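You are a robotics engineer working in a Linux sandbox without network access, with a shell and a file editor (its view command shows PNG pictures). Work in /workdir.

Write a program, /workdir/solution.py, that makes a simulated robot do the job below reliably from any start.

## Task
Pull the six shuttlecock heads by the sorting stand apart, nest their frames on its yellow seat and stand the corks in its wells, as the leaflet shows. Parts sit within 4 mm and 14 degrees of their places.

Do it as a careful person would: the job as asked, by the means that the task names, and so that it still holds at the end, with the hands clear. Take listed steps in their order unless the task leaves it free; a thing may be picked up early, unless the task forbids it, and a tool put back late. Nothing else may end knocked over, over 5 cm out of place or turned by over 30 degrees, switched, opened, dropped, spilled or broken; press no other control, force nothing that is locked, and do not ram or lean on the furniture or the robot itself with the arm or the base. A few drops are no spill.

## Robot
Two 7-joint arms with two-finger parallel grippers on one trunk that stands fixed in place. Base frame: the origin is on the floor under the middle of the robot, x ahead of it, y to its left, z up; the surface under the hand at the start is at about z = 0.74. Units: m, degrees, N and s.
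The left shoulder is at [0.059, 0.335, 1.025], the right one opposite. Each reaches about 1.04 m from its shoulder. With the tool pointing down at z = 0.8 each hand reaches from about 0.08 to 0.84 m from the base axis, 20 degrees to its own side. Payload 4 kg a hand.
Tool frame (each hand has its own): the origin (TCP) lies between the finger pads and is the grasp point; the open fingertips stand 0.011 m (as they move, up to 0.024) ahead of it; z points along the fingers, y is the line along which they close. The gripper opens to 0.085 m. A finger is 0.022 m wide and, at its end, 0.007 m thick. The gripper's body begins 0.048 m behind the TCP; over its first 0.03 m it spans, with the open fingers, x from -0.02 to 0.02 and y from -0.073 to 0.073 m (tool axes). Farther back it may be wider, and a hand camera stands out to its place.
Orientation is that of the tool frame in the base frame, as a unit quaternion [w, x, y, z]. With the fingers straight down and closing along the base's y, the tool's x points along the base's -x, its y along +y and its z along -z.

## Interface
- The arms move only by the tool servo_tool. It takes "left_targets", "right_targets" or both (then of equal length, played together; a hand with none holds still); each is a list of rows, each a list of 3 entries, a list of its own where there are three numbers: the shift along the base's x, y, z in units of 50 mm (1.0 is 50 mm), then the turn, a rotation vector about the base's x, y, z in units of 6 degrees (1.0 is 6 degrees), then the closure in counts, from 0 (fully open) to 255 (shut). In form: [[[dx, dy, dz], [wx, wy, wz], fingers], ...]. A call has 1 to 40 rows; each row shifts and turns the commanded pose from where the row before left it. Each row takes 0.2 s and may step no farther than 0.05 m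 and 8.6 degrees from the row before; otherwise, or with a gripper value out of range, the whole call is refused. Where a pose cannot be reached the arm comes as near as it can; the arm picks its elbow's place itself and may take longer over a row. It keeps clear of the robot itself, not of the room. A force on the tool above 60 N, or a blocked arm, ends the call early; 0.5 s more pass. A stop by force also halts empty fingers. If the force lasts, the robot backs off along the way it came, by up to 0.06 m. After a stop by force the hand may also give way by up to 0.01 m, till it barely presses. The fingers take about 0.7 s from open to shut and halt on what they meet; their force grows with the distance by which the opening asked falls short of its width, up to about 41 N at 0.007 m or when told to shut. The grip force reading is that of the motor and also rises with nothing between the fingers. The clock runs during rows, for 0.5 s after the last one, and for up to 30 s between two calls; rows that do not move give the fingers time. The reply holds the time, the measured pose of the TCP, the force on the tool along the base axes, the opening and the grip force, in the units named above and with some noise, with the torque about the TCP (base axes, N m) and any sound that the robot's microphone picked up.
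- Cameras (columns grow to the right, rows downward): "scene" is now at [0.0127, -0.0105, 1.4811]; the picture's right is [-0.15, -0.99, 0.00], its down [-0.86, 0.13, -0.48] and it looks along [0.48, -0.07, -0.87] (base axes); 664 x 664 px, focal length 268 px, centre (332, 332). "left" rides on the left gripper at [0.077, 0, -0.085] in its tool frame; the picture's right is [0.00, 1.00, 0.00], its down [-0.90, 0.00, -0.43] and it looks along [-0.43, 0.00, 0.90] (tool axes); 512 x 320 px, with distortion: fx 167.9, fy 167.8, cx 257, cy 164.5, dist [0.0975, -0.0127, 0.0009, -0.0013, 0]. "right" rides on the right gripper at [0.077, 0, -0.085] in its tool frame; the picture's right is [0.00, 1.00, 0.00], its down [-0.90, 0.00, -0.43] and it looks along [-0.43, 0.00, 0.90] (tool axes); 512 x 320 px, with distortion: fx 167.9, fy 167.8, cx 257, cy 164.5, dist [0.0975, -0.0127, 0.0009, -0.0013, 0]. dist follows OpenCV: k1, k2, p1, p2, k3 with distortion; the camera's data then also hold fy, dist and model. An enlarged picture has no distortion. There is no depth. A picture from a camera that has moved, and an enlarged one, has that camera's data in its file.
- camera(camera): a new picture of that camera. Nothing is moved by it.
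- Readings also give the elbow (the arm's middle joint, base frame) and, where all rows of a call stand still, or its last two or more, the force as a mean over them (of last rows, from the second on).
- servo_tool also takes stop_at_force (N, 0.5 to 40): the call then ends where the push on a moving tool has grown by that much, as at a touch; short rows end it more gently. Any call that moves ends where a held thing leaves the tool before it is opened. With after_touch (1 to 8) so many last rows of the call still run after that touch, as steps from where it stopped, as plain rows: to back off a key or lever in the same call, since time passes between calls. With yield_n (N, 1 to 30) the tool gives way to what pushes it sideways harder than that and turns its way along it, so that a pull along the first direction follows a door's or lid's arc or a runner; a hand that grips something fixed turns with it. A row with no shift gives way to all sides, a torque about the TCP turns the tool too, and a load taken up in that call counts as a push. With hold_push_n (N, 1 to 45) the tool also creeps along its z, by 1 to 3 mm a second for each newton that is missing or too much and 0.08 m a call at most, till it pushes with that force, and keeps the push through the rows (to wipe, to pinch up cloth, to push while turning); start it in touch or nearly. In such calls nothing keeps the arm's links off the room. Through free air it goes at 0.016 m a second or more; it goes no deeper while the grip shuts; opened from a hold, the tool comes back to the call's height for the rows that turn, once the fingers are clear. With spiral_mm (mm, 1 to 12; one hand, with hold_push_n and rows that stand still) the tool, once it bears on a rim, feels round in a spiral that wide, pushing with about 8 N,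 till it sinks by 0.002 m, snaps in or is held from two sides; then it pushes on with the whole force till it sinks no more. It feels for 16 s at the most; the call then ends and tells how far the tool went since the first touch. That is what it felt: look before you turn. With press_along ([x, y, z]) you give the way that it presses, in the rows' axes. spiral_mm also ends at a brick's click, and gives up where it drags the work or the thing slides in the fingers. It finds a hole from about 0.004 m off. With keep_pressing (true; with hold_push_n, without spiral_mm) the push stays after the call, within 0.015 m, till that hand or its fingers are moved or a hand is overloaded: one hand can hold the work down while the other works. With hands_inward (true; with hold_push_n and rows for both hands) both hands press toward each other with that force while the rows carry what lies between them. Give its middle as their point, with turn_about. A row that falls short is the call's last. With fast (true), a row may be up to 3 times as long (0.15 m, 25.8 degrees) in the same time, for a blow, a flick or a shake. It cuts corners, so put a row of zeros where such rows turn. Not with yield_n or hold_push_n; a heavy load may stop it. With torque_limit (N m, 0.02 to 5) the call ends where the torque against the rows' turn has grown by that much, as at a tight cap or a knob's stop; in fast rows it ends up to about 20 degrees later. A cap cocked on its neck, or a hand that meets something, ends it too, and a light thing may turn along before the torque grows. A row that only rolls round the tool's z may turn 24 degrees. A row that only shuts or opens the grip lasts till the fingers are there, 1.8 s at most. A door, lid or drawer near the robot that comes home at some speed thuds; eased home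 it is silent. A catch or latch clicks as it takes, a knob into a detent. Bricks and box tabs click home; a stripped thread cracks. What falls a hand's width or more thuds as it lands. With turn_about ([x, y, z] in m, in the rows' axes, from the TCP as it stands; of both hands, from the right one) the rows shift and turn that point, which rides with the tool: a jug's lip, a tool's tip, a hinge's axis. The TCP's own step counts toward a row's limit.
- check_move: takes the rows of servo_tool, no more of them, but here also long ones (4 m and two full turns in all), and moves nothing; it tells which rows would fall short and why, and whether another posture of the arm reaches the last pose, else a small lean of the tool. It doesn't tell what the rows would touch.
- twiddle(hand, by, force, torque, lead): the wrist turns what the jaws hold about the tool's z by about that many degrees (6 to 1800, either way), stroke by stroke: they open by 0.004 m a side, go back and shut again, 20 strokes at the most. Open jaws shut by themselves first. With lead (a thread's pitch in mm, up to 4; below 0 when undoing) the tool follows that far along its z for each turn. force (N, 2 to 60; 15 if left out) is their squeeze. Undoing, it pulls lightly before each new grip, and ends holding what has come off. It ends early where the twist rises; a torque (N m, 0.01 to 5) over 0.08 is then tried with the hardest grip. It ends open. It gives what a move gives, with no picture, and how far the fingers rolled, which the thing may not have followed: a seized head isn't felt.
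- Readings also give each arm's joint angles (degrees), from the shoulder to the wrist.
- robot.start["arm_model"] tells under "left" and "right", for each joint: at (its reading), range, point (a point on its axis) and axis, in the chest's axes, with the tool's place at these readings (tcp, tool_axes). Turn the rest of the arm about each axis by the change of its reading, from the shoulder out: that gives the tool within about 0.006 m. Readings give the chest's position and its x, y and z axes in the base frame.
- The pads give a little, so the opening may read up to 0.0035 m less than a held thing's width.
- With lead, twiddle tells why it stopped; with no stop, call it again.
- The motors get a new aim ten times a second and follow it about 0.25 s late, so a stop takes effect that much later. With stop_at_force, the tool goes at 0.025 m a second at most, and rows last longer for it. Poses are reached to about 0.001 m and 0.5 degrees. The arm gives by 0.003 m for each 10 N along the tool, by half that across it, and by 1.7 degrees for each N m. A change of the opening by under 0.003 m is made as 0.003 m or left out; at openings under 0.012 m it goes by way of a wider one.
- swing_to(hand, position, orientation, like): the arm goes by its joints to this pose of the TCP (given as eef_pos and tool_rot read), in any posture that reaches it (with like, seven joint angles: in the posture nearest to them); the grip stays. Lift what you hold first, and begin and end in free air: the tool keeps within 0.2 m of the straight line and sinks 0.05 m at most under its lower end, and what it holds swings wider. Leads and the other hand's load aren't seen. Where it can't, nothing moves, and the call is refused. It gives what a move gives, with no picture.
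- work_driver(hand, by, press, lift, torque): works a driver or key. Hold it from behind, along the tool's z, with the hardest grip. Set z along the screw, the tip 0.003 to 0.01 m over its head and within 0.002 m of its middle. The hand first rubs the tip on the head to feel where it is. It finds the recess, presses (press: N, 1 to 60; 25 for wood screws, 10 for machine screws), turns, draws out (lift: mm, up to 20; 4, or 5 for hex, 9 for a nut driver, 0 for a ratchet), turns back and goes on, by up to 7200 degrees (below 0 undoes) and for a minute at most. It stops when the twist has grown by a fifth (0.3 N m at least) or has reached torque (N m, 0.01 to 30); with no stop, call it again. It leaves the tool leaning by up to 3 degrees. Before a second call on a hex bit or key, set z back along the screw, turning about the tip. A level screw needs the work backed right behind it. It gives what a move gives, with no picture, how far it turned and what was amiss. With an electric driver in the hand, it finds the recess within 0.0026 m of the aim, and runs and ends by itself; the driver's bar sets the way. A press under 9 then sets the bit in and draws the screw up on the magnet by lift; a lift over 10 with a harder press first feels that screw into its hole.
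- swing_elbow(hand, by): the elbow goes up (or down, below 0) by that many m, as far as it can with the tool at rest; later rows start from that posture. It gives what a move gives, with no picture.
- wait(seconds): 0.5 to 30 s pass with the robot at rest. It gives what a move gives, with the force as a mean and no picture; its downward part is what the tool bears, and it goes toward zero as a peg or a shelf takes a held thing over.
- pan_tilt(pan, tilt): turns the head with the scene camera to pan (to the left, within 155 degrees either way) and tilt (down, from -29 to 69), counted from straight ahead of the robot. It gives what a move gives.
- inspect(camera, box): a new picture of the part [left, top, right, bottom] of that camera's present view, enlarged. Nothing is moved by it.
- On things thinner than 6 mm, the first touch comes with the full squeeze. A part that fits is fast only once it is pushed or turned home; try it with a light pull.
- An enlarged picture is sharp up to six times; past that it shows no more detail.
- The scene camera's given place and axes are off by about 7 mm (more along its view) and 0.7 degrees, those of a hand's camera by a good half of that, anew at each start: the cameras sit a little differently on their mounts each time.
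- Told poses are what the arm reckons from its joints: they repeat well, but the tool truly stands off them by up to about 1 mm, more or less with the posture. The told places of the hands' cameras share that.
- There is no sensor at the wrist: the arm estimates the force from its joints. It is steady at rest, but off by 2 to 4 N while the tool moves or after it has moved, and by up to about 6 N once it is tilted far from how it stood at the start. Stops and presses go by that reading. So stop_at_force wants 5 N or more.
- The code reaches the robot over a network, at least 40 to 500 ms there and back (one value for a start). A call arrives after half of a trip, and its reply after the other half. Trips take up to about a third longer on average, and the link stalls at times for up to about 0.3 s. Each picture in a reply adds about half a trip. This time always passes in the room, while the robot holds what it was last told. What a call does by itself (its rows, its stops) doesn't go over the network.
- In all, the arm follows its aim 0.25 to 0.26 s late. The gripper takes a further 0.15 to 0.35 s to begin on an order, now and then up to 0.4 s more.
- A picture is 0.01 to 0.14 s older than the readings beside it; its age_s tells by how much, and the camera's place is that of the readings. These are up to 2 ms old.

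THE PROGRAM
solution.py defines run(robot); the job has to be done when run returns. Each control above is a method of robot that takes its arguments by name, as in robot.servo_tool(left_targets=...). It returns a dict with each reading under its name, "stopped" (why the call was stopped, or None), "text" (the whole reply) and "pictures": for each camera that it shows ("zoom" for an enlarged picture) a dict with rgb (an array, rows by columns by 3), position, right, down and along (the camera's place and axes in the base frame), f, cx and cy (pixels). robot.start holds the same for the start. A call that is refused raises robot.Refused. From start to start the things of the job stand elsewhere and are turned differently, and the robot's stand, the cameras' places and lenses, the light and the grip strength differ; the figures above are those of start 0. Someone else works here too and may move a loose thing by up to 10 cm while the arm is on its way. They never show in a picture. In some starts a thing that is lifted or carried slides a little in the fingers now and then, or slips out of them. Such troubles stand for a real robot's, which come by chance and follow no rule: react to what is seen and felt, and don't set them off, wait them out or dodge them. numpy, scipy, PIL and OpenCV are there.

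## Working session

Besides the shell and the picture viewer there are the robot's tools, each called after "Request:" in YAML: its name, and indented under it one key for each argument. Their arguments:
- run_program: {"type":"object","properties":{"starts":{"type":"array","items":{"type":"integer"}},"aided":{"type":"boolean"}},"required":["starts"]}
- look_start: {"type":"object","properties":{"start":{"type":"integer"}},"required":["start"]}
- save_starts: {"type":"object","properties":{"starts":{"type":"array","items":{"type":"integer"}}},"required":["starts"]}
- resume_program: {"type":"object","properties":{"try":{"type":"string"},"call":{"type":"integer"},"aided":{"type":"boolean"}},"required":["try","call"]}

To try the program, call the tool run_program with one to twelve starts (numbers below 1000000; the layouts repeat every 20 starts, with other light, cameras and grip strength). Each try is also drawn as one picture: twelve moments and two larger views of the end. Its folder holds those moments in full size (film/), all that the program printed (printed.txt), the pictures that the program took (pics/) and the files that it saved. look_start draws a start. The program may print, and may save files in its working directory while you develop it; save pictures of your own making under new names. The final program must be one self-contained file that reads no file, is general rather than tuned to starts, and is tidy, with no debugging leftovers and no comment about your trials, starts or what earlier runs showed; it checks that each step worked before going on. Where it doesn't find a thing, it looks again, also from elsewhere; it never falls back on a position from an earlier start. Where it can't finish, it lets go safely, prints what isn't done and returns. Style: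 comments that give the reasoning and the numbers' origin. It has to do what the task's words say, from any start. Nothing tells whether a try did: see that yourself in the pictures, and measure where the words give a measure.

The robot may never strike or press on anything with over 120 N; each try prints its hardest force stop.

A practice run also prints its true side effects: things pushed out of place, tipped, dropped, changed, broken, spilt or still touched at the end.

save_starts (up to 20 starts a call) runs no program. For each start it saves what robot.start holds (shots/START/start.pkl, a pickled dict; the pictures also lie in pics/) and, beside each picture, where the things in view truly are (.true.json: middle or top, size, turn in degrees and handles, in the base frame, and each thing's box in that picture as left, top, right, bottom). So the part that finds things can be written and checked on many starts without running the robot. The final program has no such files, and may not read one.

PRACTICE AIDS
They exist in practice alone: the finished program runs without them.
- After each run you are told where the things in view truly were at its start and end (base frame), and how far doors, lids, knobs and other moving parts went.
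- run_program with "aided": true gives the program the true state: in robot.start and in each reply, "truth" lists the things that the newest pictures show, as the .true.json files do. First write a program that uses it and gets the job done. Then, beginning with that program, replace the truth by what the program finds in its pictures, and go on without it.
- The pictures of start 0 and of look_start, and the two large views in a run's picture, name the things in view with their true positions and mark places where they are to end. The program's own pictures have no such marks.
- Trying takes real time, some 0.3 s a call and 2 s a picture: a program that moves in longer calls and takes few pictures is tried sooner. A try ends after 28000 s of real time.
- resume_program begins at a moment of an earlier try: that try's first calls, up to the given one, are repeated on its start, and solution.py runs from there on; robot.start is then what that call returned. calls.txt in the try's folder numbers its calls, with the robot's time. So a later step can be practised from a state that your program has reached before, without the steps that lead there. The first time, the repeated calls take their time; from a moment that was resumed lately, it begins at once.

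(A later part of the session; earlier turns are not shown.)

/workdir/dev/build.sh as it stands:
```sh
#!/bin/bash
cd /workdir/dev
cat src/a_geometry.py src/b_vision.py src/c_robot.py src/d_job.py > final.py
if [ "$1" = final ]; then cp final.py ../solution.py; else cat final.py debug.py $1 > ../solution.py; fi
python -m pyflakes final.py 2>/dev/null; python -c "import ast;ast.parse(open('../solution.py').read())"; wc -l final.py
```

View /tmp/m.png

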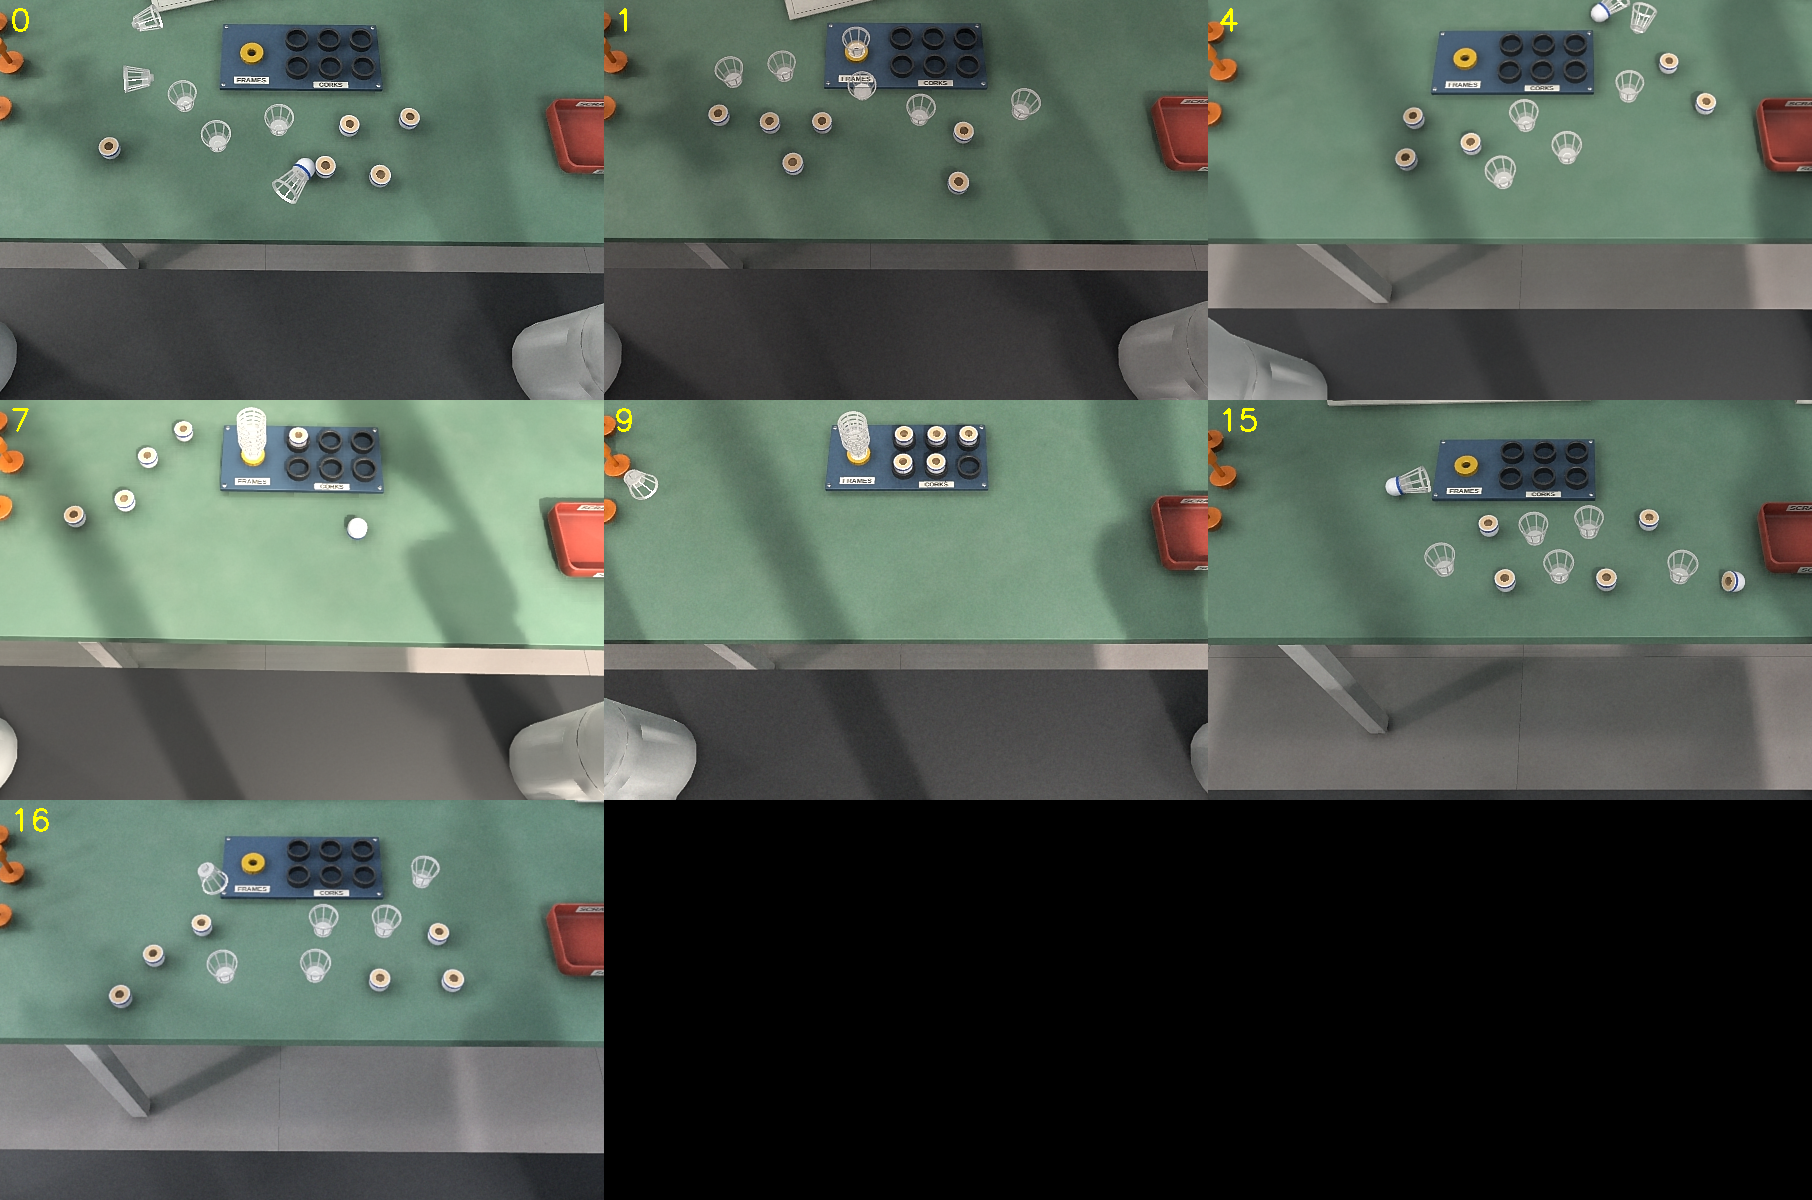

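```bash
cd /workdir/runs; f(){ echo "=== $1"; grep -v "NOT CONF\|stop:" 018_start$1/log.txt | sed 's/ J\[.*//; s/c0:0...//g;s/  */ /g' | cut -c1-150 | sed -n "$2"; }; f 1 '/INJECT drop sortframe left/,$p' | head -22; f 4 '/t62 h-98/,$p' | head -34; f 15 '/INJECT drop frame/,$p' | sed -n '14,44p'
```

```text
=== 1
INJECT drop sortframe left frame m[419. 8.7 822.7] t0 h172 q0.73
Setback: injected slip.
t812 SURVEY 19 f0:0.64 f0:0.63 f0:0.54 f0:0.52 nested 1 wells 0 sF0.86
 SEARCHED [] 0 0
Setback: the frame is no longer where it was.
t876 SURVEY 20 f0:0.64 f0:0.62 f0:0.55 f0:0.51 nested 1 wells 0 rF-0.03 rF0.00 sF0.86
 SEARCHED [] 0 0
Setback: the frame is no longer where it was.
t936 SURVEY 21 f0:0.63 f0:0.63 f0:0.55 f0:0.51 nested 1 wells 0 rF-0.02 rF-0.01 sF0.86
 SEARCHED [] 0 0
Setback: the frame is no longer where it was.
t998 SURVEY 22 f0:0.64 f0:0.62 f0:0.56 f0:0.51 nested 1 wells 0 rF-0.00 rF-0.03 sF0.86
 SEARCHED [] 0 0
Setback: the frame is no longer where it was.
t1064 SURVEY 23 f0:0.64 f0:0.63 f0:0.55 f0:0.52 nested 1 wells 0 rF-0.04 rF-0.01 sF0.86
 SEARCHED [] 0 0
Setback: the frame is no longer where it was.
t1127 SURVEY 24 f0:0.65 f0:0.63 f0:0.54 f0:0.52 nested 1 wells 0 rF-0.03 rF0.00 sF0.86
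 SEARCHED [] 0 0
Setback: the frame is no longer where it was.
t1190 SURVEY 25 f0:0.65 f0:0.63 f0:0.54 f0:0.51 nested 1 wells 0 rF-0.01 sF0.86
=== 4
INJECT drop cork left cork m[344.7 214.1 806.4] t62 h-98 q0.97
Setback: injected slip.
t538 SURVEY 14 c38:0.84 h82:0.69 f0:0.64 f0:0.61 f76:0.61 f0:0.46 f0:0.45 nested 0 wells 0 
 close left cork m[345.2 212.9 752.9] t38 h-108 q0.99 d [0.4 0.1 0. ] 0 TRUE e[ 0.2 -0.1 -0.1] dt0
 take left lean 15 roll 0 w 0.0259
 exam left cork d [1.7 0.3 0.6] ang 0.6 q0.91 TRUE e[-0.4 -0.2 -0.4] dt-1 #17
 down left cork m[352.4 233.7 751.4] t0 h144 q0.91 low 739.9 lean 23 [-5.9, -6.2]
t571 SURVEY 15 h82:0.70 f0:0.64 f76:0.61 f0:0.61 f0:0.46 f0:0.46 nested 0 wells 0 
 close right cork m[ 508.9 -125.8 751.6] t1 h176 q0.96 d [ 1. -0.6 0.1] 1 TRUE e[-0.1 0.2 0.6] dt1
 take right lean 0 roll 0 w 0.0269
 exam right cork d [-0.3 -1.2 0.3] ang 1.2 q0.95 TRUE e[-0.6 0.1 -0.1] dt-1 #18
 down right cork m[ 508.7 -125.5 751.3] t0 h-27 q0.95 low 739.8 lean 1 [-10.8, -11.1]
t594 SURVEY 16 h82:0.69 f0:0.64 f76:0.62 f0:0.61 f0:0.46 f0:0.46 nested 0 wells 0 
 close right cork m[ 508.8 -125.5 751.6] t1 h174 q0.96 d [ 0.1 -0. 0.1] 1 TRUE e[-0.2 0.5 0.6] dt1
 take right lean 0 roll 0 w 0.0269
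 exam right cork d [-0.1 -1.1 0.3] ang 0.9 q0.95 TRUE e[-0.8 0.4 -0.4] dt-0 #19
 down right cork m[ 508.5 -126.2 751.2] t0 h-111 q0.95 low 739.7 lean 1 [-11.2, -11.3]
t617 SURVEY 17 h82:0.70 f0:0.64 f0:0.62 f76:0.61 f0:0.46 f0:0.46 nested 0 wells 0 
 close right cork m[ 507.9 -126.2 751.6] t1 h174 q0.96 d [-0.6 0. 0.1] 1 TRUE e[-0.1 0.8 0.6] dt1
 take right lean 0 roll 0 w 0.0269
 exam right cork d [0.2 0.5 0.4] ang 0.5 q0.94 TRUE e[-1.1 0.3 -0.9] dt-1 #20
 down right cork m[ 508.2 -125.8 751.1] t0 h-127 q0.94 low 739.6 lean 0 [-10.7, -10.7]
t639 SURVEY 18 h82:0.69 f0:0.64 f0:0.62 f76:0.61 f0:0.46 f0:0.46 nested 0 wells 0 
 close right cork m[ 508.1 -125.8 751.7] t1 h175 q0.96 d [-0.1 -0. 0.2] 1 TRUE e[-0.9 0.2 0.7] dt1
 take right lean 0 roll 0 w 0.0269
 exam right cork d [-0.2 -0.1 0.4] ang 0.5 q0.94 TRUE e[-0.1 0.2 -0. ] dt-0 #21
 down right cork m[ 508.1 -125.8 751.3] t0 h-23 q0.94 low 739.7 lean 0 [-10.7, -10.7]
t661 SURVEY 19 h82:0.70 f0:0.64 f0:0.62 f76:0.61 f0:0.46 f0:0.46 nested 0 wells 0 
 close right cork m[ 508.5 -126. 751.6] t1 h163 q0.96 d [ 0.4 -0.2 0.1] 1 TRUE e[-0.5 -0. 0.6] dt1
 take right lean 0 roll 0 w 0.0264
 exam right cork d [-0. -0.5 0.4] ang 0.3 q0.95 TRUE e[-0.1 0.1 -0.6] dt0 #22
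 down right cork m[ 508.6 -126.1 751.5] t0 h53 q0.95 low 740.0 lean 1 [-11.0, -11.0]
t684 SURVEY 20 h82:0.70 f0:0.64 f0:0.61 f76:0.61 f0:0.46 f0:0.46 nested 0 wells 0 
 exam right cork d [-0.5 0.2 1.1] ang 0.2 q0.97 TRUE e[-0. 0.7 -0.4] dt-0 #16
 down right cork m[519.8 -90.4 751.4] t0 h107 q0.97 low 739.9 lean 45 None
t525 SURVEY 12 h82:0.71 h82:0.66 f0:0.61 f0:0.56 f0:0.54 f0:0.52 nested 0 wells 0 
 close right head m[ 597.1 -119.6 755.5] t81 h-65 q0.79 d [ 0.6 1. -0.1] 0 TRUE e[-0.1 1.3 -0.2] dt-1
 take right lean 0 roll 0 w 0.0255
 exam right head d [-0.2 0.7 -0.4] ang 0.9 q0.65 TRUE e[-0.5 -0.6 0.3] dt1 #17
 exam left frame d [ 0.8 0.9 -0.2] ang 0.8 q0.58 TRUE e[-0.5 -0.7 0.5] dt-1 #18
 down left frame m[436.3 29.5 760.4] t0 h-48 q0.58 low 740.4 lean 2 [-12.3, -12.4]
 exam right cork d [ 0.9 -0.3 0.9] ang 0.1 q0.84 TRUE e[ 1. -0.7 -0.5] dt1 #19
 down right cork m[ 423.6 -198.3 752.5] t79 h100 q0.84 low 739.4 lean 3 [-4.0, -4.1]
t596 SURVEY 13 h82:0.67 f0:0.63 f0:0.61 f0:0.56 f0:0.53 c79:0.52 f0:0.51 nested 0 wells 0 
 close right cork m[ 422.7 -195.6 752.6] t81 h100 q0.93 d [-0.9 2.7 -0.5] 2 TRUE e[-0.3 1.4 -0.4] dt2
Setback: there is no room to grip the cork.
t609 SURVEY 14 c79:0.93 h82:0.66 f0:0.64 f0:0.61 f0:0.57 f0:0.53 f0:0.51 nested 0 wells 0 
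 close left cork m[ 422.3 -198.9 752.7] t89 h100 q0.95 d [-0.3 -3.3 0.1] 8 TRUE!! e[-0.7 -1.9 -0.3] dt10
 take left lean 0 roll 0 w 0.0261
 exam left cork d [0.2 1. 0.4] ang 1.8 q0.76 TRUE!! e[-0. -1.7 0.1] dt7 #20
 down left cork m[ 423.6 -198.5 752. ] t79 h100 q0.76 low 739.0 lean 8 [-7.2, -7.2]
t640 SURVEY 15 h82:0.66 f0:0.64 f0:0.61 c79:0.57 f0:0.56 f0:0.53 f0:0.51 nested 0 wells 0 
 close right cork m[ 420.8 -190.3 752.6] t39 h96 q0.75 d [-2.8 8.3 -0.4] 40 TRUE!! e[-2.2 8.7 -0.4] dt-23
t653 SURVEY 16 h82:0.66 f0:0.63 f0:0.61 f0:0.56 c38:0.63 f0:0.53 f0:0.52 nested 0 wells 0 
 close right cork m[ 424.6 -202.9 753. ] t79 h103 q0.68 d [ 4.9 -10.3 0.3] 41 TRUE!! e[ 1.6 -3.9 0. ] dt17
t662 SURVEY 17 h82:0.66 f0:0.64 f0:0.61 f0:0.57 c79:0.53 f0:0.53 f0:0.51 nested 0 wells 0 
 close right cork m[ 420.7 -190.8 752.6] t39 h99 q0.75 d [-3.9 12.1 -0.4] 40 TRUE!! e[-2.3 8.2 -0.4] dt-23
t676 SURVEY 18 h82:0.66 f0:0.64 f0:0.60 c38:0.61 f0:0.56 f0:0.53 f0:0.51 nested 0 wells 0 
 close right cork m[ 424.8 -203. 753. ] t79 h104 q0.68 d [ 4.7 -10.6 0.2] 41 TRUE!! e[ 1.8 -4. 0. ] dt17
t685 SURVEY 19 h82:0.67 f0:0.64 f0:0.62 f0:0.56 f0:0.53 f0:0.51 c79:0.50 nested 0 wells 0 
 close right cork m[ 420.8 -190.5 752.6] t39 h101 q0.74 d [-4. 12.4 -0.4] 40 TRUE!! e[-2.2 8.5 -0.4] dt-23
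t697 SURVEY 20 h82:0.66 f0:0.63 f0:0.61 c38:0.61 f0:0.56 f0:0.53 f0:0.52 nested 0 wells 0 
 close right cork m[ 424.6 -203. 753. ] t79 h103 q0.67 d [ 4.6 -10.6 0.2] 41 TRUE!! e[ 1.6 -4. 0. ] dt17
t706 SURVEY 21 h82:0.66 f0:0.64 f0:0.61 f0:0.56 f0:0.53 f0:0.52 c79:0.48 nested 0 wells 0 
```

```bash
cd /workdir/runs; f(){ echo "=== $1"; grep -v "NOT CONF\|stop:" 018_start$1/log.txt | sed 's/ J\[.*//; s/c0:0...//g;s/  */ /g' | cut -c1-150 | sed -n "$2"; }; f 7 '/INJECT drop sortcork/,$p' | head -20; f 9 '/INJECT drop sortframe/,$p' | head -52;  f 16 '/INJECT drop sortframe left/,$p' | head -12
```

```text
=== 7
INJECT drop sortcork left cork m[ 454.7 -132.3 803.9] t0 h-167 q0.86
Setback: injected slip.
t824 SURVEY 24 nested 6 wells 1 sF0.84 sC0.86/2/0.3
 SEARCHED ['cork m[ 448.8 -141.2 761.5] t25 h-146 q0.71'] 0 0
 close left cork m[ 447.4 -141.4 764.3] t40 h-140 q0.71 d [-1.4 -0.1 2.8] 15 TRUE!! e[ 0.4 -0.4 3.3] dt13
 take left lean 18 roll 0 w 0.026
 exam left cork d [ 1.6 -1. 3.3] ang 15.1 q0.94 TRUE e[ 0.3 -1.1 -1.1] dt0 #31
 exam left cork d [ 0.6 0.1 -0.1] ang 0.5 q0.95 TRUE e[ 0.5 -0.8 -0. ] dt-1 #32
 down left cork m[ 352.9 -114.3 751.3] t0 h99 q0.95 low 739.8 lean 8 [-11.9, -11.8]
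t867 SURVEY 25 nested 6 wells 1 sF0.84 sC0.86/2/0.3
 close left cork m[ 351.8 -113.1 751.5] t1 h177 q0.92 d [-1.1 1.2 0. ] 1 TRUE e[-0.2 -0.1 0.5] dt1
 take left lean 0 roll 0 w 0.0264
INJECT drop sortcork left cork m[ 422.9 -102.8 803.2] t0 h159 q0.92
Setback: injected slip.
t887 SURVEY 26 c180:0.60 nested 6 wells 1 sF0.84 sC0.86/2/0.4
 close left cork m[ 355. -127.1 752.1] t178 h33 q0.92 d [-0.5 -0.3 0.4] 2 
 take left lean 0 roll 0 w 0.026
Setback: there is no place for the cork.
Setback: there is no place for the cork.
=== 9
INJECT drop sortframe left frame m[450.1 -11.9 852.8] t1 h165 q0.65
Setback: injected slip.
t731 SURVEY 18 f0:0.61 nested 4 wells 0 sF0.87
 SEARCHED ['frame m[470.1 -24.4 771.6] t70 h26 q0.78'] 0 0
Setback: the frame is no longer where it was.
t759 SURVEY 19 f0:0.62 nested 5 wells 0 lF0.50 sF-0.02 lF-0.02
 close left frame m[580.2 55.3 760.1] t2 h-166 q0.72 d [-0.2 -1.3 -0. ] 2 TRUE e[-0.8 -0.7 0.1] dt2
 take left lean 0 roll 0 w 0.0392
 exam left frame d [ 0. -0.8 -0. ] ang 0.3 q0.57 TRUE e[-0.1 -0.5 -0.2] dt-0 #30
 down left frame m[469.1 121.2 818.1] t0 h18 q0.57 low 798.0 lean 3 None
t788 SURVEY 20 nested 6 wells 0 sF-0.02 lF0.36 lF-0.02
 close right cork m[352.7 88.7 751.5] t1 h171 q0.97 d [ 0.7 -0.5 0. ] 1 TRUE e[-0.3 0.7 0.5] dt1
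 take right lean 0 roll 0 w 0.0263
INJECT drop sortcork right cork m[440.5 67.6 852.6] t0 h126 q0.97
Setback: injected slip.
t817 SURVEY 21 nested 6 wells 0 sF-0.01 lF0.41 lF-0.01
 SEARCHED ['cork m[445.8 55.7 762.8] t12 h-53 q0.95'] 0 0
 close left cork m[445.1 56.2 759.8] t17 h-67 q0.99 d [-0.7 0.5 -3.1] 6 TRUE e[-0.9 0.2 -1.2] dt3
 take left lean 0 roll 0 w 0.0263
Setback: there is no place for the cork.
 exam left cork d [ 1.5 -0.8 -1.2] ang 10.3 q0.96 TRUE e[ 0.5 -0.9 -1.6] dt-1 #35
 exam left cork d [ 0.9 -0.4 -0.8] ang 2.2 q0.96 TRUE e[-0.7 -1.3 -0.8] dt0 #36
 down left cork m[592.3 29.4 751.3] t0 h-134 q0.96 low 739.7 lean 9 [-11.2, -11.2]
t865 SURVEY 22 nested 6 wells 0 sF0.01 lF0.36 lF0.01
 close left cork m[ 507.7 -127.2 751.4] t0 h-180 q0.96 d [-0.7 -0.9 -0.1] 0 TRUE e[-0.3 -0.2 0.4] dt0
 take left lean 0 roll 0 w 0.026
 exam left cork d [-0.5 -1.1 0.8] ang 0.4 q0.93 TRUE e[-0.4 -1. 0.1] dt1 #39
 down left cork m[493.8 55.2 758.9] t0 h-134 q0.93 low 747.3 lean 0 [-3.7, -3.8]
t899 SURVEY 23 nested 6 wells 1 sF-0.02 sC0.93/2/0.5 lF0.35 lF-0.02
 close right cork m[365.6 199.5 751.6] t0 h-171 q0.98 d [1.4 1.3 0.1] 0 TRUE e[-0.4 0.5 0.6] dt0
 take right lean 0 roll 0 w 0.0263
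 exam right cork d [0.3 1.1 0.2] ang 0.2 q0.96 TRUE e[ 0.1 0. -0.5] dt0 #42
Setback: the cork met something above its place.
 exam right cork d [-0.7 -0.9 -0.1] ang 0.2 q0.96 TRUE e[-0.1 0.5 -0.3] dt0 #43
 down right cork m[ 496. -137.7 751.6] t0 h3 q0.96 low 740.1 lean 0 [-29.2, -24.5, -22.2, -18.5, -17.2, -12.1, -12.1]
t944 SURVEY 24 nested 6 wells 1 sF0.00 sC0.92/2/0.5 lF0.40 lF0.00
 close left cork m[ 374.4 -197.7 751.5] t0 h178 q0.98 d [-1.3 -0.1 0. ] 0 TRUE e[-0.6 0.3 0.5] dt0
 take left lean 0 roll 0 w 0.0263
 exam left cork d [0.4 0.5 0.4] ang 0.3 q0.94 TRUE e[ 0.4 -1.2 -0.5] dt-1 #46
 down left cork m[493.7 5.9 759.3] t0 h-135 q0.94 low 747.7 lean 1 [-4.2, -4.3]
t977 SURVEY 25 nested 6 wells 2 sF0.00 sC0.93/3/0.5 sC0.90/2/0.4 lF0.37 lF0.00
 close right cork m[ 447.8 -186.4 751.5] t1 h180 q0.96 d [-0.2 0. -0. ] 1 TRUE e[0.8 0.6 0.5] dt1
 take right lean 0 roll 0 w 0.0269
 exam right cork d [ 0.1 -0.5 -0.3] ang 0.4 q0.93 TRUE e[ 0.2 -0.2 -0.2] dt0 #49
 down right cork m[494.2 -39.9 759.8] t0 h-59 q0.93 low 748.3 lean 0 [-4.0, -4.0]
t1007 SURVEY 26 nested 6 wells 3 sF-0.00 sC0.93/2/0.5 sC0.90/2/0.3 sC0.87/3/0.4 lF0.42 lF-0.00
 close right cork m[ 496.3 -138.3 751.5] t1 h179 q0.96 d [ 0.4 -0.6 -0. ] 1 TRUE e[0.3 0.7 0.5] dt1
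 take right lean 0 roll 0 w 0.0269
 exam right cork d [0.1 0.3 0.1] ang 0.1 q0.95 TRUE e[-0. 1. -0.7] dt-1 #52
 down right cork m[446.1 55.8 759.4] t0 h-83 q0.95 low 747.9 lean 1 [-4.6, -4.6]
t1041 SURVEY 27 nested 6 wells 4 sF0.01 sC0.93/3/0.5 sC0.90/2/0.4 sC0.87/3/0.4 sC0.95/2/0.2 lF0.38 lF0.01
=== 16
INJECT drop sortframe left frame m[568.8 73.8 852. ] t0 h-24 q0.74
Setback: injected slip.
t698 SURVEY 18 f0:0.63 f0:0.62 f0:0.61 f76:0.61 f0:0.57 f0:0.12 nested 0 wells 0 
Setback: the frame is no longer where it was.
t713 SURVEY 19 f0:0.64 f0:0.61 f0:0.61 f76:0.61 f0:0.57 f0:0.11 nested 0 wells 0 
Setback: the frame is no longer where it was.
t726 SURVEY 20 f0:0.64 f0:0.62 f76:0.61 f0:0.61 f0:0.58 f0:0.11 nested 0 wells 0 
Setback: the frame is no longer where it was.
t740 SURVEY 21 f0:0.63 f0:0.61 f0:0.61 f76:0.61 f0:0.57 f0:0.11 nested 0 wells 0 
Setback: the frame is no longer where it was.
t754 SURVEY 22 f0:0.64 f0:0.61 f0:0.61 f76:0.61 f0:0.58 f0:0.11 nested 0 wells 0 
```

```bash
cd /workdir/dev; ./build.sh; cd ../runs; grep -ho "sF[0-9.-]*" 01[567]_start*/log.txt | sed 's/sF//' | sort -n | awk '{a[NR]=$1} END{print NR, a[1],a[2],a[3],a[5],a[10],a[20],a[int(NR/2)]}'; grep -c "lF\|rF" 01[567]_start*/log.txt | grep -v ":0"
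```

```text
1575 final.py
243 0.04 0.04 0.04 0.04 0.04 0.64 0.88
016_start9/log.txt:42
017_start14/log.txt:16
017_start19/log.txt:3
```

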